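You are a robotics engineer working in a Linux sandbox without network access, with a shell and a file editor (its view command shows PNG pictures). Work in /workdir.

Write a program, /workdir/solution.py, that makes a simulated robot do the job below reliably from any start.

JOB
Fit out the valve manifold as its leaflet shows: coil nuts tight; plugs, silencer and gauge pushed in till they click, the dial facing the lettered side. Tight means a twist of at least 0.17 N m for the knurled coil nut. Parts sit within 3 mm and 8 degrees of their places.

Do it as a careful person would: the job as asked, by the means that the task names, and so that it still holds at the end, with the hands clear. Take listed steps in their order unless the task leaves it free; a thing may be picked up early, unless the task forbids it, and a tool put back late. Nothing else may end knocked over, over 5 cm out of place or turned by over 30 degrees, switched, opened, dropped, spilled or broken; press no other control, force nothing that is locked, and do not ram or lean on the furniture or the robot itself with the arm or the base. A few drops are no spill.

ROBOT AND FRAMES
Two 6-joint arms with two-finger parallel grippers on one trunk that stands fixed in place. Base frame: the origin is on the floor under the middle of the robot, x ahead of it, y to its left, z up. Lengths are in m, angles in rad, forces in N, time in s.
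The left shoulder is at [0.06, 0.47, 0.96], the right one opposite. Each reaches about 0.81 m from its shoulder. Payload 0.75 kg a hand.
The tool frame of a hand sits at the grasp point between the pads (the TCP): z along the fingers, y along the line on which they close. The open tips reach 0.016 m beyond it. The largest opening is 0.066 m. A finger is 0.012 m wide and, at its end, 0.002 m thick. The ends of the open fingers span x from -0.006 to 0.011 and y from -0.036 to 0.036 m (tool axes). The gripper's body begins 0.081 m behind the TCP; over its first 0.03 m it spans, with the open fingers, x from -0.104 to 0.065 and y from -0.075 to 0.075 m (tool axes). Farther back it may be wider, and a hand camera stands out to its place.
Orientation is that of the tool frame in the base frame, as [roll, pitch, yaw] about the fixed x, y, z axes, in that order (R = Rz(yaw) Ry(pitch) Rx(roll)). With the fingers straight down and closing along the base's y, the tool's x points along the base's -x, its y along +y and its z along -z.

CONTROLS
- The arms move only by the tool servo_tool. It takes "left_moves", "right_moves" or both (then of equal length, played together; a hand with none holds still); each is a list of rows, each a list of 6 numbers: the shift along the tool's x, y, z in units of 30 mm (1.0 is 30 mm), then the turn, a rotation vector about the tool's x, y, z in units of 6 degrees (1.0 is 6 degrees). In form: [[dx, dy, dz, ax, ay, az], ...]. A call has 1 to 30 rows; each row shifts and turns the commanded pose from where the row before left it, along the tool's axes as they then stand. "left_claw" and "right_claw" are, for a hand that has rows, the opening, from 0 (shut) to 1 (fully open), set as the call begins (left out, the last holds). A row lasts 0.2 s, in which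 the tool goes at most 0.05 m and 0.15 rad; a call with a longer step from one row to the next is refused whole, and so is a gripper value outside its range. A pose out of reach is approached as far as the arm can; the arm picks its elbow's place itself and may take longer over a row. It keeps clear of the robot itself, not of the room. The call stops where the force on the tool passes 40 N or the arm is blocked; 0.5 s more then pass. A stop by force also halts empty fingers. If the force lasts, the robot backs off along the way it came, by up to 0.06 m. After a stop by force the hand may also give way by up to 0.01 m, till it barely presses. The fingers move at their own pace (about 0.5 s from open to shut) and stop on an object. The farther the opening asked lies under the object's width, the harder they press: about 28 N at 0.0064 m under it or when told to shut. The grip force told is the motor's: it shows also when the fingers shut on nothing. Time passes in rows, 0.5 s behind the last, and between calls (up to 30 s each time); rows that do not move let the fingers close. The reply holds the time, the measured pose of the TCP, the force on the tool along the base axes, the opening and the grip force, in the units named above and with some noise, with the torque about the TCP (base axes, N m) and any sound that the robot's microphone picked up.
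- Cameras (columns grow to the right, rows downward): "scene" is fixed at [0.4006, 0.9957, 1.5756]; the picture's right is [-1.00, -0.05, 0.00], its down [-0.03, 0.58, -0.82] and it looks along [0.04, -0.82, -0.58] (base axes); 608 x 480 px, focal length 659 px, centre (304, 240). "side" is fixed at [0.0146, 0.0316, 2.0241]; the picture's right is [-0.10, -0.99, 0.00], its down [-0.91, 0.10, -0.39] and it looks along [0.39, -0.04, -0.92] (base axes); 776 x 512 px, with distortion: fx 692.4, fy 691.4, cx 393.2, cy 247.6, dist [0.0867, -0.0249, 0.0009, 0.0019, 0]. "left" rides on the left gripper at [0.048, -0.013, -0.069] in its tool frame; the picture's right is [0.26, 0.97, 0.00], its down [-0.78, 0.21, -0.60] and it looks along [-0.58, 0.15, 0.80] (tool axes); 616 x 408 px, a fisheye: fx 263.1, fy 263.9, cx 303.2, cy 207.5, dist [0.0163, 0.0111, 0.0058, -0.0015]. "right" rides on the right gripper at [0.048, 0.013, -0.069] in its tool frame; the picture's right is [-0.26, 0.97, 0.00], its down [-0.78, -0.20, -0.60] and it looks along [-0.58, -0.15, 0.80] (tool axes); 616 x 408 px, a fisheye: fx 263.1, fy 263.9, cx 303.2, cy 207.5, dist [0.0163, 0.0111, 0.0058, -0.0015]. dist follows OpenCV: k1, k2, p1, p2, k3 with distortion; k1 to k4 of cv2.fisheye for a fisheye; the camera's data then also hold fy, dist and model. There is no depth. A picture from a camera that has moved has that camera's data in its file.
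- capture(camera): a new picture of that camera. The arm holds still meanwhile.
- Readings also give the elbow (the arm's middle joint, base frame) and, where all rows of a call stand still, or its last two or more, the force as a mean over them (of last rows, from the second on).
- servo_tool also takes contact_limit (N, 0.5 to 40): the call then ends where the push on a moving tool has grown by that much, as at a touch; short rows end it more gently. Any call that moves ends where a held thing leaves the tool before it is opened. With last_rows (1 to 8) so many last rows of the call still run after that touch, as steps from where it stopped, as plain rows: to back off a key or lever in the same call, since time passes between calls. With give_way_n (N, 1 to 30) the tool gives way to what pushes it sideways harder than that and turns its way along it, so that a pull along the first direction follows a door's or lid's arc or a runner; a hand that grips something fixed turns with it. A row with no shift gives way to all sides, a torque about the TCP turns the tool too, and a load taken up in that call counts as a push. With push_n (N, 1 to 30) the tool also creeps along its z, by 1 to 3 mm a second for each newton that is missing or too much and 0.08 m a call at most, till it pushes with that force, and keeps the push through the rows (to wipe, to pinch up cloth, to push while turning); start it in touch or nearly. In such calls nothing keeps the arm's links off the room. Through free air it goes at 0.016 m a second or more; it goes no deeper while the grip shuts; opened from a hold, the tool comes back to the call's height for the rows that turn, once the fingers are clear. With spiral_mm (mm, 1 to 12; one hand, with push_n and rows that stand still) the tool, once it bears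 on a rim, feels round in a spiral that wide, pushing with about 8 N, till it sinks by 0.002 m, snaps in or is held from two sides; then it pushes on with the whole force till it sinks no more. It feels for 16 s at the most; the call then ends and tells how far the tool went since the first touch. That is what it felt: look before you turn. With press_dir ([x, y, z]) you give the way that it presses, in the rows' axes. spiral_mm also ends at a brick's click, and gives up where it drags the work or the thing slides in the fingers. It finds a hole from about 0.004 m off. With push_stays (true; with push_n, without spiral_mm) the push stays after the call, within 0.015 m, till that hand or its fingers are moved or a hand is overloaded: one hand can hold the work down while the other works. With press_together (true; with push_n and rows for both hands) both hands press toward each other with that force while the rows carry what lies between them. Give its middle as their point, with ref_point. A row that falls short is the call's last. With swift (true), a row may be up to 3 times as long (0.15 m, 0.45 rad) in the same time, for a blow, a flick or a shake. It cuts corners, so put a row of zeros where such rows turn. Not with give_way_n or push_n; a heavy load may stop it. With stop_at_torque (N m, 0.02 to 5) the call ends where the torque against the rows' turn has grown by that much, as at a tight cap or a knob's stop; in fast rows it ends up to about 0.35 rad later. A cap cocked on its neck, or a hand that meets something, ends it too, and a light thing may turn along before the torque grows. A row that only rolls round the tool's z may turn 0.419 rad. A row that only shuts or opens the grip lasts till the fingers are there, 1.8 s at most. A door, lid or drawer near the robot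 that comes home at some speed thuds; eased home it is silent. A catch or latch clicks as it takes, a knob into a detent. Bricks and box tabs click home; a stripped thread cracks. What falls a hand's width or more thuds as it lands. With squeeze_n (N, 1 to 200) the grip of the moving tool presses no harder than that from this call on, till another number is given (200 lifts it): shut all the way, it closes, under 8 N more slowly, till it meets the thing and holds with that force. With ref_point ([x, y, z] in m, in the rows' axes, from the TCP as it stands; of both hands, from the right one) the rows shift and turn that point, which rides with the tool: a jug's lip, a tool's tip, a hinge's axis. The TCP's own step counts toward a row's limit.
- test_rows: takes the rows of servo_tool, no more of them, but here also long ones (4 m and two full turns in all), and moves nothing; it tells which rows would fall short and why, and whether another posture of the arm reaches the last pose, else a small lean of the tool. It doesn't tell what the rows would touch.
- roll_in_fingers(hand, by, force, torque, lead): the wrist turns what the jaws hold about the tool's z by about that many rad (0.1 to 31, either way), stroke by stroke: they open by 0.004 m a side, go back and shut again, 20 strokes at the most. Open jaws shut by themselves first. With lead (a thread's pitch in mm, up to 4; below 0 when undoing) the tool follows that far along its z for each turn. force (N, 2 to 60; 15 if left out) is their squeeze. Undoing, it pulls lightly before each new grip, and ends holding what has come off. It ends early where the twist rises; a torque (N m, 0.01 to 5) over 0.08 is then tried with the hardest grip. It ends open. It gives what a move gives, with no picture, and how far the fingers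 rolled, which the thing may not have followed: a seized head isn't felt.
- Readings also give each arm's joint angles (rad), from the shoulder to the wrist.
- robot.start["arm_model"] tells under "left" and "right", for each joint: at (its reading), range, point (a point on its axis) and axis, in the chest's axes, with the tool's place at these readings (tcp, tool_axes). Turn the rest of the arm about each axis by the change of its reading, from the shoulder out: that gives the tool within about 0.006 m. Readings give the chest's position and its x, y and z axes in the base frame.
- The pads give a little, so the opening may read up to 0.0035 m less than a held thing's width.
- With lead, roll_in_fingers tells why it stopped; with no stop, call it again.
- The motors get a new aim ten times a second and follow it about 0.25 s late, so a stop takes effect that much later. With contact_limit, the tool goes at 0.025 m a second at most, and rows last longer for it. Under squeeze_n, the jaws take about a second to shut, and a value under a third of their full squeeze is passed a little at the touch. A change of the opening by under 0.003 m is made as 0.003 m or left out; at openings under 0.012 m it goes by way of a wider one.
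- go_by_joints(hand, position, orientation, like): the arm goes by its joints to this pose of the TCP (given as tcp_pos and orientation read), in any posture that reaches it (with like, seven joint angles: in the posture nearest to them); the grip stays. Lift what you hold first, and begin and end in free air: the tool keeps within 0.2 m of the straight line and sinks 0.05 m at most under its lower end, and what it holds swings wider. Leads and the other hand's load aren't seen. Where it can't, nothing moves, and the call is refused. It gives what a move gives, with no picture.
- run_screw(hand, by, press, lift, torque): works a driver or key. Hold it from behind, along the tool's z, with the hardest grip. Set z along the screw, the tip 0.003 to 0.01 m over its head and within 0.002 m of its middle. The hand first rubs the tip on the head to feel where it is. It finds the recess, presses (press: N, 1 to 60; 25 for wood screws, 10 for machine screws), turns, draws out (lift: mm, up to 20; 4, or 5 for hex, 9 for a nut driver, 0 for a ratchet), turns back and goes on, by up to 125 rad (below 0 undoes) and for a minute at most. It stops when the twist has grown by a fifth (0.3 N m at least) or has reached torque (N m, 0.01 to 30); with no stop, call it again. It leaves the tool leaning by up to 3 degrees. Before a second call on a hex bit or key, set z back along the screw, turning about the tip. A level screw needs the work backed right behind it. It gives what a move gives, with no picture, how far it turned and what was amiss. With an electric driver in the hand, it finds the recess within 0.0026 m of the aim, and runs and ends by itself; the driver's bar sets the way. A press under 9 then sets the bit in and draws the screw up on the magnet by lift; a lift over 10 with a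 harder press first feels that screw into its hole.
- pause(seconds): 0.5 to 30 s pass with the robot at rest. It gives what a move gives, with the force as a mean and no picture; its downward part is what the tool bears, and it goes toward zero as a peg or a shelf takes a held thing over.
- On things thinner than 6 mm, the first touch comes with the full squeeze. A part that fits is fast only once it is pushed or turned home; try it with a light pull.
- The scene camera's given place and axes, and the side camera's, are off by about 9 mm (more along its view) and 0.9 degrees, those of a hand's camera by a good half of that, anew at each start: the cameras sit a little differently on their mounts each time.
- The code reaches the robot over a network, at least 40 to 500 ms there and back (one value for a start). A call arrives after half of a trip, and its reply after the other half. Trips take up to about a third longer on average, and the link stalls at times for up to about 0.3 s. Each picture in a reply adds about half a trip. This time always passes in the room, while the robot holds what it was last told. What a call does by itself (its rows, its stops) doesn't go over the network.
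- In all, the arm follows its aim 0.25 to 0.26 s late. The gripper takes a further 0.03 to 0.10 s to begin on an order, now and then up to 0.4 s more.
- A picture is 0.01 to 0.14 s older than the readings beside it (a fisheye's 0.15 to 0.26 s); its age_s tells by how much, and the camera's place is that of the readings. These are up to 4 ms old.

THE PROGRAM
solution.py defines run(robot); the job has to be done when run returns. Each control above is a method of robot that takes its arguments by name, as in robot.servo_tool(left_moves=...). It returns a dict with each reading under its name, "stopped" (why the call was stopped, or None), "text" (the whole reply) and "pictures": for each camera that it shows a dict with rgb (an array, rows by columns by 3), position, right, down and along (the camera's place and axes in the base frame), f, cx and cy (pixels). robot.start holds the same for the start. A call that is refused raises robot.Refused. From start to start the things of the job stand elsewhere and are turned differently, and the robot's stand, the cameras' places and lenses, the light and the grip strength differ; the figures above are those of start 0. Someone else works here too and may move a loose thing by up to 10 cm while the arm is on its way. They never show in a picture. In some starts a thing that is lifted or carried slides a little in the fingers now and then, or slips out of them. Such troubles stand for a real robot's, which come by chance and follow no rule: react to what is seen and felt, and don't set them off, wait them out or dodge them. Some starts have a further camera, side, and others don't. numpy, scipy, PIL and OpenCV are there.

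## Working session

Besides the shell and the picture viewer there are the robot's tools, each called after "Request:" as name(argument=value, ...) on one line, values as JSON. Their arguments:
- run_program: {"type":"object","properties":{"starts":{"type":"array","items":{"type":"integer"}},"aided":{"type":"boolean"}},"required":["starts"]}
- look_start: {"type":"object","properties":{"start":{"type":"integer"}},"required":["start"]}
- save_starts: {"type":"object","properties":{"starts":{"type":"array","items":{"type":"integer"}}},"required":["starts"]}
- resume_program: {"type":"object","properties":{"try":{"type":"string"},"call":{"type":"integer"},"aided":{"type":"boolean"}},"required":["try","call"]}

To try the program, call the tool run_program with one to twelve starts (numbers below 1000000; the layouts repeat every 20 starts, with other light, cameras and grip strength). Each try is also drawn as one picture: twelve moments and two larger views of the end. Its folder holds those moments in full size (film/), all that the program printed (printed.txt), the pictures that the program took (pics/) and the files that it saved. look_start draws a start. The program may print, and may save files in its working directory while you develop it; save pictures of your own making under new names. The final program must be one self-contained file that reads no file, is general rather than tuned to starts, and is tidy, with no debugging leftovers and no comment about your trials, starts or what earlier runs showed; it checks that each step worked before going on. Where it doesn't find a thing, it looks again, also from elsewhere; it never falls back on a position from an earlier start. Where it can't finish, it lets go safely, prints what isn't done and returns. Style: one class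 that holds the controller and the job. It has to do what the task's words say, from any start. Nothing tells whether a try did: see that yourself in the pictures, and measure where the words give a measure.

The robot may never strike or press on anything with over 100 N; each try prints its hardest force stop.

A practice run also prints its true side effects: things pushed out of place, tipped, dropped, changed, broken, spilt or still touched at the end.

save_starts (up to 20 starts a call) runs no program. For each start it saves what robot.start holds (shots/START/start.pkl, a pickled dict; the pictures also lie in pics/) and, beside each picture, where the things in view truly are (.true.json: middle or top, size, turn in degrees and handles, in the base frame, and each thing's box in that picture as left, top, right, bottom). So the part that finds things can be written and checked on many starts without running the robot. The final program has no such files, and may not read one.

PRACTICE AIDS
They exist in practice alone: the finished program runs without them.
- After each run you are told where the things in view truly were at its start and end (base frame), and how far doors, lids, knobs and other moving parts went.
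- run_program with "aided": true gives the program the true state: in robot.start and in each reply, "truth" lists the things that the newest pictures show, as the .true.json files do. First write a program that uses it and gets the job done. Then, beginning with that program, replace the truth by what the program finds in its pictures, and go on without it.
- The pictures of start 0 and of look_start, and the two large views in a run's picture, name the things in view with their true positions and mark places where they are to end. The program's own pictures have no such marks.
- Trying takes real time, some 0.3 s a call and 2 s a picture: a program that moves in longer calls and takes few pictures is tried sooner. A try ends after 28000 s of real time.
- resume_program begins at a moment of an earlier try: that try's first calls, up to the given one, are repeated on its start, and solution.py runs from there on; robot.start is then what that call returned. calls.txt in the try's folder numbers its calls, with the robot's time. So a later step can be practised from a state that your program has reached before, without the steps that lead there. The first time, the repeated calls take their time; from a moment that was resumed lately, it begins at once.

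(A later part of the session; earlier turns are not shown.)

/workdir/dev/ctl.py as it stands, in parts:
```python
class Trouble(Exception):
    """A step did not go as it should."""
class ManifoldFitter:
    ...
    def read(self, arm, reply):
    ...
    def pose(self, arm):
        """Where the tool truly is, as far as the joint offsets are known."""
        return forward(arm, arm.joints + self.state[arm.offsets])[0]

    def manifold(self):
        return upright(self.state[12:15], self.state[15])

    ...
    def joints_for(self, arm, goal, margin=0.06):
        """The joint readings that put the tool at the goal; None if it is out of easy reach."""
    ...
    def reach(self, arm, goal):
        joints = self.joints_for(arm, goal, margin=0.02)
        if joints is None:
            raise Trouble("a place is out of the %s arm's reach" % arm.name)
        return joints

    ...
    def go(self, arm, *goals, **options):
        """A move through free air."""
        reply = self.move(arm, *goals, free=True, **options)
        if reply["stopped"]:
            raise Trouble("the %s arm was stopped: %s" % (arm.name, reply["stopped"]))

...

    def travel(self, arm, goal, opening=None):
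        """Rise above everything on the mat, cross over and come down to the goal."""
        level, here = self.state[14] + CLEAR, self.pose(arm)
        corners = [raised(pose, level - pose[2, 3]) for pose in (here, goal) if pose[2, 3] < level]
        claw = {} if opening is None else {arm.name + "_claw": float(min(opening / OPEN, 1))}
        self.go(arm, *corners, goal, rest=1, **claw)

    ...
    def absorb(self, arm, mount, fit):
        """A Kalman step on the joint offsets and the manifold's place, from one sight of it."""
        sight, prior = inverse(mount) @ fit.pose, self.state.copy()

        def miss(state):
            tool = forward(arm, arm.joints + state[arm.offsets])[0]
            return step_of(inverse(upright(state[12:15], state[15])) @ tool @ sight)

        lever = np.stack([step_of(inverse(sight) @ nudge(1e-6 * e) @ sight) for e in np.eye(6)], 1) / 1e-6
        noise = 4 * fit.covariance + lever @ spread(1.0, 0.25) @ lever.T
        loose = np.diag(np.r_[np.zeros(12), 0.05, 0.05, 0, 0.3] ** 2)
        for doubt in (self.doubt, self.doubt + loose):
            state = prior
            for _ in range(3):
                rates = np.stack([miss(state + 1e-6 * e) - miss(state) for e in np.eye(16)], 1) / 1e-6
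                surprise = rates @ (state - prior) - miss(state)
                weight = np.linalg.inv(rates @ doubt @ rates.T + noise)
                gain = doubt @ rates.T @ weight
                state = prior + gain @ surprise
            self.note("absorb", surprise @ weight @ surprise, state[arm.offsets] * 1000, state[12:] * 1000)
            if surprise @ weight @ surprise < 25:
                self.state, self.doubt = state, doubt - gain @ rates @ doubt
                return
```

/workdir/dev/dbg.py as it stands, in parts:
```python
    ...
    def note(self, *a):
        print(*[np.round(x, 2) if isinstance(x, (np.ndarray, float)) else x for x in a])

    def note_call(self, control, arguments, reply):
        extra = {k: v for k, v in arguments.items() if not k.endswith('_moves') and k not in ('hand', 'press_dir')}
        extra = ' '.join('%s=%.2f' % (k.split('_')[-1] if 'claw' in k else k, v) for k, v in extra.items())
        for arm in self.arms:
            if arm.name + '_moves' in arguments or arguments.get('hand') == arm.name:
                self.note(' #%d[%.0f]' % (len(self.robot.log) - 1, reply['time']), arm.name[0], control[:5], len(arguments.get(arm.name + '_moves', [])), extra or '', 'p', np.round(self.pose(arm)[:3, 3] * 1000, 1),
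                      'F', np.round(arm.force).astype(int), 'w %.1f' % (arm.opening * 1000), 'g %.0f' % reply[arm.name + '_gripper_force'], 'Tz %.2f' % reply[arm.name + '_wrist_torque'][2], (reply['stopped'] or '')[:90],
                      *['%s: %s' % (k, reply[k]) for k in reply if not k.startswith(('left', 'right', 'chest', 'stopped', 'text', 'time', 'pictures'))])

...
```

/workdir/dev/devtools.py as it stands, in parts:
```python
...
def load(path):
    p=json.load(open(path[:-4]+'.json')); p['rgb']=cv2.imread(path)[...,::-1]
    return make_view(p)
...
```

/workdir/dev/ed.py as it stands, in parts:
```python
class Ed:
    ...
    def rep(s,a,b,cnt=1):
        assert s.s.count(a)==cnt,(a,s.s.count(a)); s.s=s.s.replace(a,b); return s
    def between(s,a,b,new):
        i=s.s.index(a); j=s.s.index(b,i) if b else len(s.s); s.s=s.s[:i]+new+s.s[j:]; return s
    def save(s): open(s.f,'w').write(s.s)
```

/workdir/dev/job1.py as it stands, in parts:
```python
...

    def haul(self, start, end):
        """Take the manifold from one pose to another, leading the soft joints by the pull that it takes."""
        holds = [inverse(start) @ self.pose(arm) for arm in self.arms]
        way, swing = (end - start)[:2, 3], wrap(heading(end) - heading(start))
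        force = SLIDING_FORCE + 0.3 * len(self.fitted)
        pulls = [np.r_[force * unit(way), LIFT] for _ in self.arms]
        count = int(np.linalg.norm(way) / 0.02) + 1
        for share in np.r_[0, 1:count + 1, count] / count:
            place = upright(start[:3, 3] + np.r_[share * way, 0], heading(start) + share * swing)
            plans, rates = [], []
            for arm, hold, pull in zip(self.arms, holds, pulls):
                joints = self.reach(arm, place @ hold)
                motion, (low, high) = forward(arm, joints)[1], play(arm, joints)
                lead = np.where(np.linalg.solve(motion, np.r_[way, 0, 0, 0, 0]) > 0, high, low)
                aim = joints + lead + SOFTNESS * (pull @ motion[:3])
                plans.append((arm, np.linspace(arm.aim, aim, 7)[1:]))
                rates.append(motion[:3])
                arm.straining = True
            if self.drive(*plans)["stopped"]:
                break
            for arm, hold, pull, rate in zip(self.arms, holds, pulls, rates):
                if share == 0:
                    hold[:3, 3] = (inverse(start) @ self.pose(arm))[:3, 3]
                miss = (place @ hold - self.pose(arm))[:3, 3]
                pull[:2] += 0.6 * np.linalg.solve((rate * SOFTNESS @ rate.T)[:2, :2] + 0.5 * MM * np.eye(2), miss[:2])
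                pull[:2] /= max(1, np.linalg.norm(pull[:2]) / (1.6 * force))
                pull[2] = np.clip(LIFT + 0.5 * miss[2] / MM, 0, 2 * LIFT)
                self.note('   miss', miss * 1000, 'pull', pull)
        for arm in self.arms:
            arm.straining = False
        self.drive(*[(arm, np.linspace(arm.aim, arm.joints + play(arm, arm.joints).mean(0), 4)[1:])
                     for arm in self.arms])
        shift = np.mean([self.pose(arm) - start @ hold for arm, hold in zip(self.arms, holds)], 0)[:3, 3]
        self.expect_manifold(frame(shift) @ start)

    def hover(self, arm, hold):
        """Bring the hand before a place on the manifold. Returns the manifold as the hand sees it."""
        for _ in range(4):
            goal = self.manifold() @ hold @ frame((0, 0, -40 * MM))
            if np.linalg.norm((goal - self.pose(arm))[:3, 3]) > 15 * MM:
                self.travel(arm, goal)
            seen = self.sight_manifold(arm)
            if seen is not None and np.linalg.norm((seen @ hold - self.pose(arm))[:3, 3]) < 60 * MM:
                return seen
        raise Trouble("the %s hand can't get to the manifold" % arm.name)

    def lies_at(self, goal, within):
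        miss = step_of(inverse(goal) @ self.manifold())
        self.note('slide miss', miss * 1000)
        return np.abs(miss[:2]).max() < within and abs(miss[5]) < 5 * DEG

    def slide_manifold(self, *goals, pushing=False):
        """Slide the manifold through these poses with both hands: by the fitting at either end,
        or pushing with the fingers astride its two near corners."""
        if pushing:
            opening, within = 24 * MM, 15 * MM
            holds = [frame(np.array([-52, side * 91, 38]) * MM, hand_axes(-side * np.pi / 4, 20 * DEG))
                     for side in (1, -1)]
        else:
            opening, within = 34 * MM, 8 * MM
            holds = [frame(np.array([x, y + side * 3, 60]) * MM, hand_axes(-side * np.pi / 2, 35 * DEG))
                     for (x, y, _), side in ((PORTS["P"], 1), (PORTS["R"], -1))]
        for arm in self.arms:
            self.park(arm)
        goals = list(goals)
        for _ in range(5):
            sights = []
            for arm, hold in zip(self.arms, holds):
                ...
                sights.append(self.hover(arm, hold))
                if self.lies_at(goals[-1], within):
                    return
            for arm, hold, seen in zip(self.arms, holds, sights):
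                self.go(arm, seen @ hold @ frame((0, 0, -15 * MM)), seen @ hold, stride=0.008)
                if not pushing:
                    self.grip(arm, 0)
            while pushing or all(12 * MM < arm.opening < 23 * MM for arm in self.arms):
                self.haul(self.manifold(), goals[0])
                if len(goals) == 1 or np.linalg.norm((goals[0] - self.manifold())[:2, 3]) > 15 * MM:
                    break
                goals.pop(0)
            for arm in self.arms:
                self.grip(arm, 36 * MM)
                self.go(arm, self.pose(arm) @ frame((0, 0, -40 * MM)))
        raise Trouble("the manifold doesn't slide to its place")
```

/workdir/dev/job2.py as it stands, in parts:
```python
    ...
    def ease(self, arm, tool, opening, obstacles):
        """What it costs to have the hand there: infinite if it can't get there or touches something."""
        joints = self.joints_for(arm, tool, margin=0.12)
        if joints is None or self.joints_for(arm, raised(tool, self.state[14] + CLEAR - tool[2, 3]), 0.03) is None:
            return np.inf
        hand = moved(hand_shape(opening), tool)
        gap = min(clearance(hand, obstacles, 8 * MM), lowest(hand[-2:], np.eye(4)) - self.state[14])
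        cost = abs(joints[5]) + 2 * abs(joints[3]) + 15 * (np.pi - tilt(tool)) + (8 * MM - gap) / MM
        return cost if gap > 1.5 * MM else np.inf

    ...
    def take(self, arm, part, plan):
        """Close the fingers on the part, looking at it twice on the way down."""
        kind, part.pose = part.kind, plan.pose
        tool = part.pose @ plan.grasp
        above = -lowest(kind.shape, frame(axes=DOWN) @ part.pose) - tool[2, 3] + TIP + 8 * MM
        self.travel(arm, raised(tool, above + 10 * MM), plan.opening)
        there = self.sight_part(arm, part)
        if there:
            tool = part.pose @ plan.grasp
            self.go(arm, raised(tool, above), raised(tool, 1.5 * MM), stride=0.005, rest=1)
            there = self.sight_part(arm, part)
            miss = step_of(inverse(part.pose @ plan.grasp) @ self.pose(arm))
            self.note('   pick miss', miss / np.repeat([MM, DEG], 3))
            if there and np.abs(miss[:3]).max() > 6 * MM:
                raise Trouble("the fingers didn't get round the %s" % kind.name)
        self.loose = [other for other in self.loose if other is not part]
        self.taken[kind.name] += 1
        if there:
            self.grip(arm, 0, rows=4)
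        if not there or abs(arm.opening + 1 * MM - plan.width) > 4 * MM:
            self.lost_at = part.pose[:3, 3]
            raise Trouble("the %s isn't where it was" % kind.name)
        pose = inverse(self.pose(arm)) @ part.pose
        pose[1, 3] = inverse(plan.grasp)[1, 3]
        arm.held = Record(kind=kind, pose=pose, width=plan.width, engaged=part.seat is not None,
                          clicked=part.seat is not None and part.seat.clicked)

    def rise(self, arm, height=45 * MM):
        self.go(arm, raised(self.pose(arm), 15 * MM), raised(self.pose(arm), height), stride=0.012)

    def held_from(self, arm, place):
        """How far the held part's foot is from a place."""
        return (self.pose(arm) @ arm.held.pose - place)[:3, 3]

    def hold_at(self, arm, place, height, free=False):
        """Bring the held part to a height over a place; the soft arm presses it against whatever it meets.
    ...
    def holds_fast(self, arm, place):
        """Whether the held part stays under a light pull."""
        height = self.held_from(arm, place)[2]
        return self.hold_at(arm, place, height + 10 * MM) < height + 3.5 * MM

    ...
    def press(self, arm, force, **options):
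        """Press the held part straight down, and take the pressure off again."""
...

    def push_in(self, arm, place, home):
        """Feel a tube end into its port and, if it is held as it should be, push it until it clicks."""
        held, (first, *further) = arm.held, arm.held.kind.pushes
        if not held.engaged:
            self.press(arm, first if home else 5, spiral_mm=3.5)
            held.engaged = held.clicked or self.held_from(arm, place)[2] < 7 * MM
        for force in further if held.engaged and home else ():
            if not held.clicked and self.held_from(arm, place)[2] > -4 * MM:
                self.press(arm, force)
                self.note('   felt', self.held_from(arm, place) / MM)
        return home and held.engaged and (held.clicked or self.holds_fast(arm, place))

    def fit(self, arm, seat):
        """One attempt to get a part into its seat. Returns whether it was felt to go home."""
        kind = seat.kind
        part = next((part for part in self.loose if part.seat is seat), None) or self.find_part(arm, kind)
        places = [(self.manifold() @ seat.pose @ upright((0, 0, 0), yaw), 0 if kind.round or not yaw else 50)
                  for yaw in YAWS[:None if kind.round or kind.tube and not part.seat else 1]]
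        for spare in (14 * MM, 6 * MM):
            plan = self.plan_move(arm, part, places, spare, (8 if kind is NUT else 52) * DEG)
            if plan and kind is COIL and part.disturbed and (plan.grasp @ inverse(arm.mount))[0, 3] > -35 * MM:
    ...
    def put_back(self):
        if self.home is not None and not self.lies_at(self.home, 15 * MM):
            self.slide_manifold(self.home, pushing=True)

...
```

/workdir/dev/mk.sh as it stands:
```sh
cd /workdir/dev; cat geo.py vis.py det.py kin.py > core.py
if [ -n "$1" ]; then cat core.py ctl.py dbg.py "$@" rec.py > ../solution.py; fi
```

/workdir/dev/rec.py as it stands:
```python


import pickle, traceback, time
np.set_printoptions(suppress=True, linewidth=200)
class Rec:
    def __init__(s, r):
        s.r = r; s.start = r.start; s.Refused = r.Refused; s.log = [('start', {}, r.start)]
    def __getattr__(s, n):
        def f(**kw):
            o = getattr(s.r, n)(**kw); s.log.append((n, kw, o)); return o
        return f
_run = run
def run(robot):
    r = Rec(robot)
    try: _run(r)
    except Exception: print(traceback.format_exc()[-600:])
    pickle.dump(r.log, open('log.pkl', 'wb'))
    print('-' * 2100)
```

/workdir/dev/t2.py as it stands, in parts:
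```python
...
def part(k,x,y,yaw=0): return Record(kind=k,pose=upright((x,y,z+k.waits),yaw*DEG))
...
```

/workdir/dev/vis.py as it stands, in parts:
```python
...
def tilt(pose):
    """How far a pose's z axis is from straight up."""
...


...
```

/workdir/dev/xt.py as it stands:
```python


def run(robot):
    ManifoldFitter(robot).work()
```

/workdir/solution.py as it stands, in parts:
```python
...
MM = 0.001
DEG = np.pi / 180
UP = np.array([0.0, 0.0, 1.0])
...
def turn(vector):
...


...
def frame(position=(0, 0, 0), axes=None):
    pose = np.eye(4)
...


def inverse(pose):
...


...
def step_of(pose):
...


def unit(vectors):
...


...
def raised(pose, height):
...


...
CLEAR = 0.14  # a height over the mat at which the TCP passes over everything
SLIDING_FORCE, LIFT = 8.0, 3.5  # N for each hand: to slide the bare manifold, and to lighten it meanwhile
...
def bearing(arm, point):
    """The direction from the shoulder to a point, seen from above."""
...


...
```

```bash
cd /workdir/dev; cat t4.py t6.py; python3 - <<'E'
import pickle,numpy as np
for s in (40,45,47):
    L=pickle.load(open('/workdir/runs/033_start%d/log.pkl'%s,'rb'))
    for i,(n,kw,o) in enumerate(L[:420]):
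        if kw.get('right_claw')==0 and len(kw['right_moves'])==4: print(s,i,o['right_tcp_pos'],o['right_joint angles'])
        if kw.get('left_claw')==0 and len(kw['left_moves'])==4: print(s,i,o['left_tcp_pos'],o['left_joint angles'])
E
```

```text
# offline: standing detection + likeness on recorded views
import sys,time,glob
from devtools import *
exec(open('../solution.py').read().split('import pickle, traceback')[0])
np.set_printoptions(precision=2,suppress=True,linewidth=170)
def fitter(run):
    d=glob.glob('/workdir/runs/%s*'%run)[0]
    class R: pass
    r=R(); r.start=pickle.load(open(d+'/log.pkl','rb'))[0][2]; r.log=[]
    F=ManifoldFitter(r); F.home=upright((.55,-.03,.745),0); return F
if __name__=='__main__':
  for run,ks in (('026',(0,1,2,3,4,5,6,7,11)),('012',range(0,12))):
    V=run_views(run); F=fitter(run)
    for k in ks:
        v=V[k]; F.state=V[k+1].meta['state'] if k<8 else v.meta['state']; arm=F.arms[v.meta['arm']=='right']
        F.loose=[];F.holder_spots=[]; out=[]
        F.note=lambda *a: out.append('%s %d,%d %.2f/%.2f'%(a[1][-4:],*a[2][:2],a[4],a[5]))
        t=time.time()
        for kind in (PLUG,SILENCER,GAUGE) if arm.name=='right' else (COIL,NUT): F.spot_standing(arm,v,kind)
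        print(run,k,'%.0fs'%(time.time()-t),' | '.join(out))
from t4 import *
F=fitter('029'); F.state[12:]=.425,-.065,.746,0; F.fitted=F.seats
for lean,xy in ((35,(-55,93,35)),(20,(-52,91,38)),(15,(-51,90,38))):
  for st in ((.425,-.065),(.55,-.03),(.57,-.01),(.57,-.05)):
    F.state[12:14]=st; out=[]
    for arm,side in zip(F.arms,(1,-1)):
        h=F.manifold()@frame(np.array([xy[0],side*xy[1],xy[2]])*MM,hand_axes(-side*np.pi/4,lean*DEG))
        q=F.joints_for(arm,h,0.02); q2=F.joints_for(arm,raised(h,.1),0.02)
        tips=apply(inverse(F.manifold())@h,[[0,0,.0166]])[0]*1000
        out.append((None if q is None else q[2:5].round(2),q2 is not None,round(clearance(moved(hand_shape(.036),h),F.solids(),.03)*1000)))
    print(lean,st,out,tips.round())
# bring holds and viewpoints
for st in ((.55,-.03),(.405,-.03),(.405,.11),(.425,-.065),(.425,-.03)):
    F.state[12:14]=st; out=[]
    for arm,(x,y,_),side in zip(F.arms,(PORTS['P'],PORTS['R']),(1,-1)):
        h=F.manifold()@frame(np.array([x,y+side*3,60])*MM,hand_axes(-side*np.pi/2,35*DEG))
        q=F.joints_for(arm,h,0.02); out.append((None if q is None else q[2:5].round(2),len(list(F.viewpoints(arm,F.state[12:15].copy())))))
    print(st,out)
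40 65 [0.5676, 0.1348, 0.7792] [0.499, 0.998, 0.0, 0.929, 0.302, 1.025, -1.072]
40 81 [0.5703, 0.1948, 0.7803] [0.501, 1.068, 0.0, 0.747, -0.016, 1.34, 0.326]
40 97 [0.5702, 0.2622, 0.7793] [0.391, 0.918, 0.0, 1.047, -0.014, 1.178, 1.562]
40 116 [0.4886, 0.1287, 0.7683] [0.675, 0.934, 0.0, 1.058, -0.009, 1.162, -2.555]
40 171 [0.4901, 0.1954, 0.7668] [0.569, 0.805, 0.0, 1.325, -0.003, 1.019, -2.08]
40 223 [0.4887, 0.2596, 0.768] [0.459, 0.709, 0.0, 1.511, -0.005, 0.932, -0.091]
40 312 [0.5192, -0.2108, 0.7893] [0.518, 0.815, 0.0, 1.215, -0.012, 1.115, -0.002]
40 337 [0.5193, -0.2898, 0.7883] [0.379, 0.707, 0.0, 1.433, -0.012, 1.0, 0.11]
40 352 [0.5878, -0.2894, 0.795] [0.333, 0.932, 0.0, 0.965, -0.012, 1.258, 0.155]
40 367 [0.5893, -0.2109, 0.8036] [0.456, 1.1, 0.0, 0.606, 0.0, 1.45, 0.442]
45 66 [0.5684, 0.1316, 0.7769] [0.51, 1.037, 0.0, 0.853, 0.272, 1.084, -1.038]
45 91 [0.5362, 0.1163, 0.7806] [0.695, 1.009, 0.0, 0.876, -0.18, 1.155, 0.768]
45 107 [0.5708, 0.2601, 0.7813] [0.408, 0.932, 0.0, 1.016, -0.054, 1.21, 1.597]
45 124 [0.4866, 0.1295, 0.7652] [0.689, 0.941, 0.0, 1.056, -0.045, 1.169, -2.487]
45 185 [0.4894, 0.1929, 0.7686] [0.59, 0.813, 0.0, 1.302, -0.051, 1.049, -1.766]
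45 245 [0.4909, 0.2584, 0.7683] [0.473, 0.721, 0.0, 1.485, -0.047, 0.956, -0.049]
45 332 [0.5185, -0.2111, 0.7909] [0.515, 0.812, 0.0, 1.216, -0.005, 1.119, -0.031]
45 355 [0.52, -0.2906, 0.7902] [0.374, 0.71, 0.0, 1.419, -0.007, 1.021, 0.075]
45 372 [0.5901, -0.2907, 0.7931] [0.328, 0.942, 0.0, 0.953, -0.007, 1.258, 0.056]
47 66 [0.5666, 0.1305, 0.7759] [0.518, 1.021, 0.0, 0.887, 0.258, 1.052, -1.091]
47 87 [0.5702, 0.1934, 0.7839] [0.517, 1.065, 0.0, 0.744, -0.061, 1.347, 0.284]
47 103 [0.5697, 0.257, 0.7816] [0.412, 0.925, 0.0, 1.028, -0.049, 1.197, 1.541]
47 128 [0.5061, 0.0609, 0.7678] [0.66, 1.052, 0.0, 0.852, 0.284, 1.101, -1.21]
47 139 [0.4882, 0.1918, 0.7687] [0.593, 0.806, 0.0, 1.314, -0.054, 1.035, -1.883]
47 193 [0.416, 0.2742, 0.7662] [0.518, 0.543, 0.0, 1.854, -0.049, 0.763, -0.094]
47 245 [0.4908, 0.257, 0.7706] [0.475, 0.712, 0.0, 1.492, -0.045, 0.948, 0.096]
47 329 [0.5215, -0.2105, 0.789] [0.536, 0.831, 0.0, 1.19, -0.072, 1.136, 0.11]
47 344 [0.5207, -0.2894, 0.7884] [0.4, 0.721, 0.0, 1.407, -0.077, 1.03, -0.019]
47 361 [0.5916, -0.2889, 0.7934] [0.354, 0.956, 0.0, 0.925, -0.075, 1.279, 0.187]
47 384 [0.5895, -0.2077, 0.807] [0.51, 0.925, 0.0, 0.951, -0.161, 1.124, 0.635]
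```

```bash
cd /workdir/dev; cp job1.py job2.py ctl.py det.py vis.py old/ 2>/dev/null; python3 - <<'E'
from ed import Ed
Ed('ctl.py').rep('''    def travel(self, arm, goal, opening=None):
        """Rise above everything on the mat, cross over and come down to the goal."""
        level, here = self.state[14] + CLEAR, self.pose(arm)
        corners = [raised(pose, level - pose[2, 3]) for pose in (here, goal) if pose[2, 3] < level]
''','''    def above(self, arm, pose, height):
        """The pose, raised; and drawn toward the shoulder, if it would be out of reach."""
        inward = turn([0, 0, bearing(arm, pose[:3, 3])]) @ [-5 * MM, 0, 0]
        poses = [frame(count * inward + height * UP) @ pose for count in range(12)]
        return next((pose for pose in poses if self.joints_for(arm, pose, margin=0.03) is not None), poses[0])

    def travel(self, arm, goal, opening=None):
        """Rise above everything on the mat, cross over and come down to the goal."""
        level, here = self.state[14] + CLEAR, self.pose(arm)
        corners = [self.above(arm, pose, level - pose[2, 3]) for pose in (here, goal) if pose[2, 3] < level]
''').save()
e=Ed('job2.py')
e.rep('''        self.go(arm, raised(self.pose(arm), 15 * MM), raised(self.pose(arm), height), stride=0.012)''',
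'''        self.go(arm, *[self.above(arm, self.pose(arm), level) for level in (15 * MM, height)], stride=0.012)''')
e.rep('''        cost = abs(joints[5]) + 2 * abs(joints[3]) + 15 * (np.pi - tilt(tool)) + (8 * MM - gap) / MM
        return cost if gap > 1.5 * MM else np.inf''','''        strain = abs(joints[5]) + 2 * abs(joints[3]) + 25 * max(0.85 - joints[2], 0)
        return strain + 15 * (np.pi - tilt(tool)) + (8 * MM - gap) / MM if gap > 1.5 * MM else np.inf''')
e.between('''            miss = step_of(inverse(part.pose @ plan.grasp) @ self.pose(arm))''','''        self.loose = [other for other in self.loose if other is not part]
        self.taken''','''            tool = part.pose @ plan.grasp
            for _ in range(2):
                self.note('   pick miss', step_of(inverse(tool) @ self.pose(arm)) / np.repeat([MM, DEG], 3))
                if there and np.abs((self.pose(arm) - tool)[:3, 3]).max() > 3 * MM:
                    self.go(arm, tool, stride=0.002, rest=1)
            if there and np.abs((self.pose(arm) - tool)[:3, 3]).max() > 6 * MM:
                raise Trouble("the fingers didn't get round the %s" % kind.name)
''')
e.between('''    def push_in(''','''    def fit(self''','''    def in_port(self, arm, place):
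        """Whether the held part's tube end is in its port, to judge by where the hand is."""
        miss = self.held_from(arm, place)
        return miss[2] < 7.5 * MM and np.linalg.norm(miss[:2]) < 4.5 * MM

    def push_in(self, arm, place, home):
        """Feel a tube end into its port and, if it is held as it should be, push it until it clicks."""
        held, (first, *further) = arm.held, arm.held.kind.pushes
        if not held.engaged:
            self.hold_at(arm, place, held.kind.meets - 4 * MM)
            if np.linalg.norm(self.held_from(arm, place)[:2]) > 2.5 * MM:
                return False
            self.press(arm, first if home else 5, spiral_mm=3.5)
            held.engaged = held.clicked or self.in_port(arm, place)
        if held.clicked or not (home and held.engaged):
            return home and held.engaged
        for force in further:
            if not held.clicked and self.held_from(arm, place)[2] > -4 * MM:
                self.press(arm, force)
                self.note('   felt', self.held_from(arm, place) / MM)
        held.engaged = held.clicked or self.holds_fast(arm, place)
        return held.engaged

''')
e.rep('''        for _ in range(3):
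            if arm.held.engaged:
                place =''','''        for _ in range(4):
            if arm.held.engaged:
                place =''')
e.save()
e=Ed('job1.py')
e.rep('''    def haul(self, start, end):''','''    def haul(self, start, end, pushing):''')
e.rep('''        force = SLIDING_FORCE + 0.3 * len(self.fitted)
        pulls = [np.r_[force * unit(way), LIFT] for _ in self.arms]''','''        force, lift, rows = SLIDING_FORCE + 0.3 * len(self.fitted), LIFT, 6
        if pushing:
            force, lift, rows = [(11, 7, 10), (15, 7, 10), (15, 10, 10), (11, 3.5, 12)][int(self.robot.start['pictures']['scene']['rgb'].sum()) % 4]
            self.note('VARIANT', force, lift, rows)
        pulls = [np.r_[force * unit(way), lift] for _ in self.arms]''')
e.rep("np.linspace(arm.aim, aim, 7)[1:]","np.linspace(arm.aim, aim, rows + 1)[1:]")
e.rep("np.clip(LIFT + 0.5 * miss[2] / MM, 0, 2 * LIFT)","np.clip(lift + 0.5 * miss[2] / MM, 0, 2 * lift)")
e.rep("self.haul(self.manifold(), goals[0])","self.haul(self.manifold(), goals[0], pushing)")
e.rep('''        return np.abs(miss[:2]).max() < within and abs(miss[5]) < 5 * DEG''','''        return np.linalg.norm(miss[:2]) < within and abs(miss[5]) < within / 0.12''')
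e.rep("opening, within = 24 * MM, 15 * MM","opening, within = 24 * MM, 30 * MM")
e.rep("opening, within = 34 * MM, 8 * MM","opening, within = 34 * MM, 11 * MM")
e.save()
Ed('job2.py').rep("not self.lies_at(self.home, 15 * MM)","not self.lies_at(self.home, 30 * MM)").save()
Ed('dbg.py').rep('''    def note_call(self, control, arguments, reply):
''','''    def note_call(self, control, arguments, reply):
        assert reply['time'] < 1900, 'TIME CAP'
''').rep("if not k.startswith(('left', 'right', 'chest', 'stopped',","if not k.startswith(('left', 'right', 'chest', 'stop',").save()
E
sed -i "s/print('-' \* 2100)/print('.')/" rec.py
sh mk.sh job1.py job2.py xt.py; python3 -c "import ast;ast.parse(open('/workdir/solution.py').read())"; grep -n "'-' \*" rec.py old/rec.py; cat rec.py | tail -4
```

```text
    try: _run(r)
    except Exception: print(traceback.format_exc()[-600:])
    pickle.dump(r.log, open('log.pkl', 'wb'))
    print('.')grep: old/rec.py: No such file or directory
```

```bash
cd /workdir/dev; sed -i "s/print('.')/print('-' * 2600)/" rec.py; sh mk.sh job1.py job2.py xt.py; cat > tr.sh <<'E'
# troubles of a batch of runs
for d in /workdir/runs/$1*; do echo "== $(basename $d) $(grep -h VARIANT $d/printed.txt | head -1) snaps $(grep -c 'heard: snap' $d/printed.txt) stops $(grep -c 'passed its limit' $d/printed.txt)"; grep -n "^fitting\|^putting\|^clearing\|^survey\|^finding\|Given\|Not done\|Error\|heard: [^s]" $d/printed.txt | sed 's/ #\([0-9]*\)\[\([0-9]*\).*heard/ #\1 heard/' | cut -c1-110 | head -${2:-14}; done
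E
```

```text
(no output)
```

Request:
run_program(starts=[41,42,43,44,46,48,49,50,51,52,53,54])

```text
start 41: the program ran to its end; ended at 989 s after 492 calls; force stops 7, the hardest at 40 N; side effects: none; picture: runs/034_start41/film.png
truly, at the start (base frame, m): solenoid coil middle [0.572, 0.267, 0.766], turned -20.0 degrees; solenoid coil middle [0.577, 0.193, 0.766], turned -98.0 degrees; solenoid coil middle [0.571, 0.121, 0.766], turned -170.0 degrees; knurled coil nut middle [0.49, 0.26, 0.755], turned -90.0 degrees; knurled coil nut middle [0.49, 0.194, 0.755], turned -90.0 degrees; knurled coil nut middle [0.49, 0.128, 0.755], turned -90.0 degrees; pressure gauge middle [0.59, -0.21, 0.787], turned -90.0 degrees; blanking plug middle [0.52, -0.21, 0.772], turned -90.0 degrees; blanking plug middle [0.52, -0.29, 0.772], turned -90.0 degrees; bronze silencer middle [0.59, -0.29, 0.78], turned -90.0 degrees; valve manifold middle [0.55, -0.03, 0.79], turned -90.0 degrees; valve kit board middle [0.52, -0.03, 0.754], turned -90.0 degrees; sliding jaw middle [0.61, 0.478, 0.751], turned 92.0 degrees
truly, at the end (base frame, m): solenoid coil middle [0.593, 0.006, 0.806], turned -111.0 degrees; solenoid coil middle [0.573, -0.047, 0.806], turned -111.0 degrees; solenoid coil middle [0.553, -0.099, 0.806], turned -111.0 degrees; knurled coil nut middle [0.586, 0.008, 0.832], turned -112.0 degrees; knurled coil nut middle [0.566, -0.044, 0.832], turned -19.0 degrees; knurled coil nut middle [0.546, -0.096, 0.832], turned 2.0 degrees; pressure gauge middle [0.541, 0.036, 0.82], turned -111.0 degrees; blanking plug middle [0.524, -0.009, 0.805], turned -95.0 degrees; blanking plug middle [0.509, -0.048, 0.805], turned -80.0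 degrees; bronze silencer middle [0.494, -0.087, 0.813], turned -94.0 degrees; sliding jaw middle [0.61, 0.478, 0.751], turned 92.0 degrees; fixed jaw middle [0.61, 0.542, 0.751], turned 92.0 degrees; clamping knob middle [0.697, 0.458, 0.758], turned -90.0 degrees; aluminium billet middle [0.701, 0.54, 0.757], turned 2.0 degrees
----------------------------------------------------------------------------------------------------------------------------------------------------------------------------------------------------------------------------------------------------------------------------------------------------------------------------------------------------------------------------------------------------------------------------------------------------------------------------------------------------------------------------------------------------------------------------------------------------------------------------------------------------------------------------------------------------------------------------------------------------------------------------------------------------------------------------------------------------------------------------------------------------------------------------------------------------------------------------------------------------------------------------------------------------------------------------------------------------------------------------------------------------------------------------------------------------------------------------------------------------------------------------------------------------------------------------------------------------------------------------------------------------------------------------------------------------------------------------------------------------------------------------------------------------------------------------------------------------------------------------------------------------------------------------------------------------------------------------------------------------------------------------------------------------------------------------------------------------------------------------------------------------------------------------------------------------------------------------------------------------------------------------------------------------------------------------------------------------------------------------------------------------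-----------------------------------------------------------------------------------------------------------------------------------------------------------------------------------------------------------------------------------------------------------------------------------------------------------------------------------------------------------------------------------------------------------------------------------------------

start 42: the program ran to its end; ended at 849 s after 387 calls; force stops 13, the hardest at 40 N; side effects: none; picture: runs/034_start42/film.png
truly, at the start (base frame, m): solenoid coil middle [0.572, 0.267, 0.766], turned -20.0 degrees; solenoid coil middle [0.577, 0.193, 0.766], turned -98.0 degrees; solenoid coil middle [0.571, 0.121, 0.766], turned -170.0 degrees; knurled coil nut middle [0.49, 0.26, 0.755], turned -90.0 degrees; knurled coil nut middle [0.49, 0.194, 0.755], turned -90.0 degrees; knurled coil nut middle [0.49, 0.128, 0.755], turned -90.0 degrees; pressure gauge middle [0.59, -0.21, 0.787], turned -90.0 degrees; blanking plug middle [0.52, -0.21, 0.772], turned -90.0 degrees; blanking plug middle [0.52, -0.29, 0.772], turned -90.0 degrees; bronze silencer middle [0.59, -0.29, 0.78], turned -90.0 degrees; fixed jaw middle [0.61, 0.898, 0.751], turned -92.0 degrees; fixed jaw middle [0.61, 0.542, 0.751], turned 92.0 degrees; sliding jaw middle [0.61, 0.962, 0.751], turned -92.0 degrees; sliding jaw middle [0.61, 0.478, 0.751], turned 92.0 degrees
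truly, at the end (base frame, m): solenoid coil middle [0.573, 0.266, 0.766], turned -20.0 degrees; solenoid coil middle [0.526, 0.02, 0.806], turned -67.0 degrees; solenoid coil middle [0.623, 0.051, 0.766], turned 167.0 degrees; knurled coil nut middle [0.491, 0.26, 0.755], turned -90.0 degrees; knurled coil nut middle [0.499, 0.193, 0.755], turned -75.0 degrees; knurled coil nut middle [0.523, 0.129, 0.755], turned -69.0 degrees; pressure gauge middle [0.591, -0.21, 0.787], turned -90.0 degrees; blanking plug middle [0.521, -0.21, 0.772], turned -90.0 degrees; blanking plug middle [0.521, -0.29, 0.772], turned -90.0 degrees; bronze silencer middle [0.591, -0.29, 0.78], turned -90.0 degrees; sliding jaw middle [0.61, 0.478, 0.751], turned 92.0 degrees; fixed jaw middle [0.61, 0.542, 0.751], turned 92.0 degrees; clamping knob middle [0.697, 0.458, 0.758], turned -90.0 degrees; aluminium billet middle [0.701, 0.54, 0.757], turned 2.0 degrees; valve manifold middle [0.479, 0.062, 0.79], turned -69.0 degrees
---------------------------------------------------------------------------------------------------------------------------------------------------------------------------------------------------------------------------------------------------------------------------------------------------------------------------------------------------------------------------------------------------------------------------------------------------------------------------------------------------------------------------------------------------------------------------------------------------------------------------------------------------------------------------------------------------------------------------------------------------------------------------------------------------------------------------------------------------------------------------------------------------------------------------------------------------------------------------------------------------------------------------------------------------------------------------------------------------------------------------------------------------------------------------------------------------------------------------------------------------------------------------------------------------------------------------------------------------------------------------------------------------------------------------------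------------------------------------------------------------------------------------------------------------------------------------------------------------------------------------------------------------------------------------------------------------------------------------------------------------------------------------------------------------------------------------------------------------------------------------------------------------------------------------------------------------------------------------------------------------------------------------------------------------------------------------------------------------------------------------------------------------------------------------------------------------------------------------------------------------------------------------------------------------------------------------------------------------------------------------------------------------------------------------------------------------------------------------------------------------------------------------------------------------------------------------------------------------------

start 43: the program ran to its end; ended at 1129 s after 462 calls; force stops 5, the hardest at 40 N; side effects: none; picture: runs/034_start43/film.png
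truly, at the start (base frame, m): solenoid coil middle [0.572, 0.267, 0.766], turned -20.0 degrees; solenoid coil middle [0.577, 0.193, 0.766], turned -98.0 degrees; solenoid coil middle [0.571, 0.121, 0.766], turned -170.0 degrees; knurled coil nut middle [0.49, 0.26, 0.755], turned -90.0 degrees; knurled coil nut middle [0.49, 0.194, 0.755], turned -90.0 degrees; knurled coil nut middle [0.49, 0.128, 0.755], turned -90.0 degrees; pressure gauge middle [0.59, -0.21, 0.787], turned -90.0 degrees; blanking plug middle [0.52, -0.21, 0.772], turned -90.0 degrees; blanking plug middle [0.52, -0.29, 0.772], turned -90.0 degrees; bronze silencer middle [0.59, -0.29, 0.78], turned -90.0 degrees; valve kit board middle [0.52, -0.03, 0.754], turned -90.0 degrees; valve manifold middle [0.55, -0.03, 0.79], turned -90.0 degrees
truly, at the end (base frame, m): solenoid coil middle [0.561, 0.012, 0.806], turned -97.0 degrees; solenoid coil middle [0.554, -0.043, 0.806], turned -98.0 degrees; solenoid coil middle [0.546, -0.099, 0.806], turned -97.0 degrees; knurled coil nut middle [0.554, 0.013, 0.832], turned -160.0 degrees; knurled coil nut middle [0.547, -0.043, 0.832], turned -15.0 degrees; knurled coil nut middle [0.539, -0.098, 0.832], turned 13.0 degrees; pressure gauge middle [0.504, 0.03, 0.82], turned -99.0 degrees; blanking plug middle [0.498, -0.018, 0.805], turned -83.0 degrees; blanking plug middle [0.492, -0.059, 0.805], turned -66.0 degrees; bronze silencer middle [0.486, -0.101, 0.813], turned -79.0 degrees; sliding jaw middle [0.61, 0.478, 0.751], turned 92.0 degrees; fixed jaw middle [0.61, 0.542, 0.751], turned 92.0 degrees; clamping knob middle [0.697, 0.458, 0.758], turned -90.0 degrees; aluminium billet middle [0.701, 0.54, 0.757], turned 2.0 degrees
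------------------------------------------------------------------------------------------------------------------------------------------------------------------------------------------------------------------------------------------------------------------------------------------------------------------------------------------------------------------------------------------------------------------------------------------------------------------------------------------------------------------------------------------------------------------------------------------------------------------------------------------------------------------------------------------------------------------------------------------------------------------------------------------------------------------------------------------------------------------------------------------------------------------------------------------------------------------------------------------------------------------------------------------------------------------------------------------------------------------------------------------------------------------------------------------------------------------------------------------------------------------------------------------------------------------------------------------------------------------------------------------------------------------------------------------------------------------------------------------------------------------------------------------------------------------------------------------------------------------------------------------------------------------------------------------------------------------------------------------------------------------------------------------------------------------------------------------------------------------------------------------------------------------------------------------------------------------------------------------------------------------------------------------------------------------------------------------------------------------------------------------------------------------------------------------------------------------------------------------------------------------------------------------------------------------------------------------------------------------------------------------------------------------------------------------------------------------------------------------------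---------------------------------------------------------------------------------------------------

start 44: the program ran to its end; ended at 1103 s after 483 calls; force stops 5, the hardest at 40 N; side effects: none; picture: runs/034_start44/film.png
truly, at the start (base frame, m): solenoid coil middle [0.572, 0.267, 0.766], turned -20.0 degrees; solenoid coil middle [0.577, 0.193, 0.766], turned -98.0 degrees; solenoid coil middle [0.571, 0.121, 0.766], turned -170.0 degrees; knurled coil nut middle [0.49, 0.26, 0.755], turned -90.0 degrees; knurled coil nut middle [0.49, 0.194, 0.755], turned -90.0 degrees; knurled coil nut middle [0.49, 0.128, 0.755], turned -90.0 degrees; pressure gauge middle [0.59, -0.21, 0.787], turned -90.0 degrees; blanking plug middle [0.52, -0.21, 0.772], turned -90.0 degrees; blanking plug middle [0.52, -0.29, 0.772], turned -90.0 degrees; bronze silencer middle [0.59, -0.29, 0.78], turned -90.0 degrees; valve manifold middle [0.55, -0.03, 0.79], turned -90.0 degrees; valve kit board middle [0.52, -0.03, 0.754], turned -90.0 degrees
truly, at the end (base frame, m): solenoid coil middle [0.568, 0.017, 0.806], turned -95.0 degrees; solenoid coil middle [0.564, -0.039, 0.806], turned -95.0 degrees; solenoid coil middle [0.559, -0.094, 0.806], turned -95.0 degrees; knurled coil nut middle [0.562, 0.018, 0.832], turned -116.0 degrees; knurled coil nut middle [0.557, -0.038, 0.832], turned 17.0 degrees; knurled coil nut middle [0.552, -0.094, 0.832], turned 20.0 degrees; pressure gauge middle [0.511, 0.033, 0.82], turned -95.0 degrees; blanking plug middle [0.507, -0.015, 0.805], turned -65.0 degrees; blanking plug middle [0.503, -0.057, 0.805], turned -81.0 degrees; bronze silencer middle [0.499, -0.099, 0.813], turned -78.0 degrees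; sliding jaw middle [0.61, 0.478, 0.751], turned 92.0 degrees; fixed jaw middle [0.61, 0.542, 0.751], turned 92.0 degrees; clamping knob middle [0.697, 0.458, 0.758], turned -90.0 degrees; aluminium billet middle [0.701, 0.54, 0.757], turned 2.0 degrees
---------------------------------------------------------------------------------------------------------------------------------------------------------------------------------------------------------------------------------------------------------------------------------------------------------------------------------------------------------------------------------------------------------------------------------------------------------------------------------------------------------------------------------------------------------------------------------------------------------------------------------------------------------------------------------------------------------------------------------------------------------------------------------------------------------------------------------------------------------------------------------------------------------------------------------------------------------------------------------------------------------------------------------------------------------------------------------------------------------------------------------------------------------------------------------------------------------------------------------------------------------------------------------------------------------------------------------------------------------------------------------------------------------------------------------------------------------------------------------------------------------------------------------------------------------------------------------------------------------------------------------------------------------------------------------------------------------------------------------------------------------------------------------------------------------------------------------------------------------------------------------------------------------------------------------------------------------------------------------------------------------------------------------------------------------------------------------------------------------------------------------------------------------------------------------------------------------------------------------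------------------------------------------------------------------------------------------------------------------------------------------------------------------------------------------------------------------------------------------------------------------------------------------------------------------------------------------------------------------

start 46: the program ran to its end; ended at 1064 s after 450 calls; force stops 4, the hardest at 40 N; side effects: none; picture: runs/034_start46/film.png
truly, at the start (base frame, m): solenoid coil middle [0.572, 0.267, 0.766], turned -20.0 degrees; solenoid coil middle [0.577, 0.193, 0.766], turned -98.0 degrees; solenoid coil middle [0.571, 0.121, 0.766], turned -170.0 degrees; knurled coil nut middle [0.49, 0.26, 0.755], turned -90.0 degrees; knurled coil nut middle [0.49, 0.194, 0.755], turned -90.0 degrees; knurled coil nut middle [0.49, 0.128, 0.755], turned -90.0 degrees; pressure gauge middle [0.59, -0.21, 0.787], turned -90.0 degrees; blanking plug middle [0.52, -0.21, 0.772], turned -90.0 degrees; blanking plug middle [0.52, -0.29, 0.772], turned -90.0 degrees; bronze silencer middle [0.59, -0.29, 0.78], turned -90.0 degrees; valve manifold middle [0.55, -0.03, 0.79], turned -90.0 degrees; valve kit board middle [0.52, -0.03, 0.754], turned -90.0 degrees
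truly, at the end (base frame, m): solenoid coil middle [0.571, 0.01, 0.806], turned -101.0 degrees; solenoid coil middle [0.561, -0.045, 0.806], turned -100.0 degrees; solenoid coil middle [0.549, -0.099, 0.806], turned -101.0 degrees; knurled coil nut middle [0.564, 0.012, 0.832], turned -119.0 degrees; knurled coil nut middle [0.553, -0.043, 0.832], turned -33.0 degrees; knurled coil nut middle [0.543, -0.098, 0.832], turned 20.0 degrees; pressure gauge middle [0.515, 0.032, 0.82], turned -101.0 degrees; blanking plug middle [0.506, -0.016, 0.805], turned -84.0 degrees; blanking plug middle [0.498, -0.057, 0.805], turned -70.0 degrees; bronze silencer middle [0.49, -0.098, 0.813], turned -102.0 degrees; sliding jaw middle [0.61, 0.478, 0.751], turned 92.0 degrees; fixed jaw middle [0.61, 0.542, 0.751], turned 92.0 degrees; clamping knob middle [0.697, 0.458, 0.758], turned -90.0 degrees; aluminium billet middle [0.701, 0.54, 0.757], turned 2.0 degrees
---------------------------------------------------------------------------------------------------------------------------------------------------------------------------------------------------------------------------------------------------------------------------------------------------------------------------------------------------------------------------------------------------------------------------------------------------------------------------------------------------------------------------------------------------------------------------------------------------------------------------------------------------------------------------------------------------------------------------------------------------------------------------------------------------------------------------------------------------------------------------------------------------------------------------------------------------------------------------------------------------------------------------------------------------------------------------------------------------------------------------------------------------------------------------------------------------------------------------------------------------------------------------------------------------------------------------------------------------------------------------------------------------------------------------------------------------------------------------------------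------------------------------------------------------------------------------------------------------------------------------------------------------------------------------------------------------------------------------------------------------------------------------------------------------------------------------------------------------------------------------------------------------------------------------------------------------------------------------------------------------------------------------------------------------------------------------------------------------------------------------------------------------------------------------------------------------------------------------------------------------------------------------------------------------------------------------------------------------------------------------------------------------------------------------------------------------------------------------------------------------------------------------------------------------------------------------------------------------------

start 48: the program ran to its end; ended at 983 s after 449 calls; force stops 4, the hardest at 40 N; side effects: none; picture: runs/034_start48/film.png
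truly, at the start (base frame, m): solenoid coil middle [0.572, 0.267, 0.766], turned -20.0 degrees; solenoid coil middle [0.577, 0.193, 0.766], turned -98.0 degrees; solenoid coil middle [0.571, 0.121, 0.766], turned -170.0 degrees; knurled coil nut middle [0.49, 0.26, 0.755], turned -90.0 degrees; knurled coil nut middle [0.49, 0.194, 0.755], turned -90.0 degrees; knurled coil nut middle [0.49, 0.128, 0.755], turned -90.0 degrees; pressure gauge middle [0.59, -0.21, 0.787], turned -90.0 degrees; blanking plug middle [0.52, -0.21, 0.772], turned -90.0 degrees; blanking plug middle [0.52, -0.29, 0.772], turned -90.0 degrees; bronze silencer middle [0.59, -0.29, 0.78], turned -90.0 degrees; valve manifold middle [0.55, -0.03, 0.79], turned -90.0 degrees; valve kit board middle [0.52, -0.03, 0.754], turned -90.0 degrees
truly, at the end (base frame, m): solenoid coil middle [0.584, 0.013, 0.806], turned -102.0 degrees; solenoid coil middle [0.572, -0.041, 0.806], turned -101.0 degrees; solenoid coil middle [0.561, -0.096, 0.806], turned -102.0 degrees; knurled coil nut middle [0.577, 0.015, 0.832], turned -136.0 degrees; knurled coil nut middle [0.565, -0.04, 0.832], turned -7.0 degrees; knurled coil nut middle [0.554, -0.095, 0.832], turned 14.0 degrees; pressure gauge middle [0.528, 0.036, 0.82], turned -102.0 degrees; blanking plug middle [0.518, -0.011, 0.805], turned -86.0 degrees; blanking plug middle [0.51, -0.052, 0.805], turned -72.0 degrees; bronze silencer middle [0.501, -0.093, 0.813], turned -84.0 degrees; sliding jaw middle [0.61, 0.478, 0.751], turned 92.0 degrees; fixed jaw middle [0.61, 0.542, 0.751], turned 92.0 degrees; clamping knob middle [0.697, 0.458, 0.758], turned -90.0 degrees; aluminium billet middle [0.701, 0.54, 0.757], turned 2.0 degrees
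------------------------------------------------------------------------------------------------------------------------------------------------------------------------------------------------------------------------------------------------------------------------------------------------------------------------------------------------------------------------------------------------------------------------------------------------------------------------------------------------------------------------------------------------------------------------------------------------------------------------------------------------------------------------------------------------------------------------------------------------------------------------------------------------------------------------------------------------------------------------------------------------------------------------------------------------------------------------------------------------------------------------------------------------------------------------------------------------------------------------------------------------------------------------------------------------------------------------------------------------------------------------------------------------------------------------------------------------------------------------------------------------------------------------------------------------------------------------------------------------------------------------------------------------------------------------------------------------------------------------------------------------------------------------------------------------------------------------------------------------------------------------------------------------------------------------------------------------------------------------------------------------------------------------------------------------------------------------------------------------------------------------------------------------------------------------------------------------------------------------------------------------------------------------------------------------------------------------------------------------------------------------------------------------------------------------------------------------------------------------------------------------------------------------------------------------------------------------------------------------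---------------------------------------------------------------------------------------------------

start 49: the program ran to its end; ended at 959 s after 499 calls; force stops 7, the hardest at 40 N; side effects: none; picture: runs/034_start49/film.png
truly, at the start (base frame, m): solenoid coil middle [0.572, 0.267, 0.766], turned -20.0 degrees; solenoid coil middle [0.577, 0.193, 0.766], turned -98.0 degrees; solenoid coil middle [0.571, 0.121, 0.766], turned -170.0 degrees; knurled coil nut middle [0.49, 0.26, 0.755], turned -90.0 degrees; knurled coil nut middle [0.49, 0.194, 0.755], turned -90.0 degrees; knurled coil nut middle [0.49, 0.128, 0.755], turned -90.0 degrees; pressure gauge middle [0.59, -0.21, 0.787], turned -90.0 degrees; blanking plug middle [0.52, -0.21, 0.772], turned -90.0 degrees; blanking plug middle [0.52, -0.29, 0.772], turned -90.0 degrees; bronze silencer middle [0.59, -0.29, 0.78], turned -90.0 degrees; valve kit board middle [0.52, -0.03, 0.754], turned -90.0 degrees; valve manifold middle [0.55, -0.03, 0.79], turned -90.0 degrees
truly, at the end (base frame, m): solenoid coil middle [0.565, 0.014, 0.806], turned -96.0 degrees; solenoid coil middle [0.559, -0.043, 0.806], turned -96.0 degrees; solenoid coil middle [0.552, -0.097, 0.806], turned -97.0 degrees; knurled coil nut middle [0.558, 0.014, 0.832], turned -134.0 degrees; knurled coil nut middle [0.552, -0.041, 0.832], turned -24.0 degrees; knurled coil nut middle [0.545, -0.097, 0.832], turned 22.0 degrees; pressure gauge middle [0.507, 0.03, 0.82], turned -96.0 degrees; blanking plug middle [0.502, -0.018, 0.805], turned -67.0 degrees; blanking plug middle [0.497, -0.059, 0.805], turned -83.0 degrees; bronze silencer middle [0.492, -0.101, 0.813], turned -76.0 degrees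; sliding jaw middle [0.61, 0.478, 0.751], turned 92.0 degrees; fixed jaw middle [0.61, 0.542, 0.751], turned 92.0 degrees; clamping knob middle [0.697, 0.458, 0.758], turned -90.0 degrees; aluminium billet middle [0.701, 0.54, 0.757], turned 2.0 degrees
---------------------------------------------------------------------------------------------------------------------------------------------------------------------------------------------------------------------------------------------------------------------------------------------------------------------------------------------------------------------------------------------------------------------------------------------------------------------------------------------------------------------------------------------------------------------------------------------------------------------------------------------------------------------------------------------------------------------------------------------------------------------------------------------------------------------------------------------------------------------------------------------------------------------------------------------------------------------------------------------------------------------------------------------------------------------------------------------------------------------------------------------------------------------------------------------------------------------------------------------------------------------------------------------------------------------------------------------------------------------------------------------------------------------------------------------------------------------------------------------------------------------------------------------------------------------------------------------------------------------------------------------------------------------------------------------------------------------------------------------------------------------------------------------------------------------------------------------------------------------------------------------------------------------------------------------------------------------------------------------------------------------------------------------------------------------------------------------------------------------------------------------------------------------------------------------------------------------------------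------------------------------------------------------------------------------------------------------------------------------------------------------------------------------------------------------------------------------------------------------------------------------------------------------------------------------------------------------------------

start 50: the program ran to its end; ended at 938 s after 473 calls; force stops 5, the hardest at 40 N; side effects: none; picture: runs/034_start50/film.png
truly, at the start (base frame, m): solenoid coil middle [0.572, 0.267, 0.766], turned -20.0 degrees; solenoid coil middle [0.577, 0.193, 0.766], turned -98.0 degrees; solenoid coil middle [0.571, 0.121, 0.766], turned -170.0 degrees; knurled coil nut middle [0.49, 0.26, 0.755], turned -90.0 degrees; knurled coil nut middle [0.49, 0.194, 0.755], turned -90.0 degrees; knurled coil nut middle [0.49, 0.128, 0.755], turned -90.0 degrees; pressure gauge middle [0.59, -0.21, 0.787], turned -90.0 degrees; blanking plug middle [0.52, -0.21, 0.772], turned -90.0 degrees; blanking plug middle [0.52, -0.29, 0.772], turned -90.0 degrees; bronze silencer middle [0.59, -0.29, 0.78], turned -90.0 degrees; fixed jaw middle [0.61, 0.542, 0.751], turned 92.0 degrees; fixed jaw middle [0.61, 0.898, 0.751], turned -92.0 degrees; valve kit board middle [0.52, -0.03, 0.754], turned -90.0 degrees; valve manifold middle [0.55, -0.03, 0.79], turned -90.0 degrees; sliding jaw middle [0.61, 0.478, 0.751], turned 92.0 degrees
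truly, at the end (base frame, m): solenoid coil middle [0.588, 0.018, 0.806], turned -100.0 degrees; solenoid coil middle [0.578, -0.037, 0.806], turned -100.0 degrees; solenoid coil middle [0.569, -0.092, 0.806], turned -99.0 degrees; knurled coil nut middle [0.581, 0.02, 0.832], turned -109.0 degrees; knurled coil nut middle [0.572, -0.036, 0.832], turned 14.0 degrees; knurled coil nut middle [0.562, -0.091, 0.832], turned 18.0 degrees; pressure gauge middle [0.532, 0.038, 0.82], turned -100.0 degrees; blanking plug middle [0.524, -0.009, 0.805], turned -87.0 degrees; blanking plug middle [0.516, -0.051, 0.805], turned -70.0 degrees; bronze silencer middle [0.509, -0.092, 0.813], turned -98.0 degrees; sliding jaw middle [0.61, 0.478, 0.751], turned 92.0 degrees; fixed jaw middle [0.61, 0.542, 0.751], turned 92.0 degrees; clamping knob middle [0.697, 0.458, 0.758], turned -90.0 degrees; aluminium billet middle [0.701, 0.54, 0.757], turned 2.0 degrees
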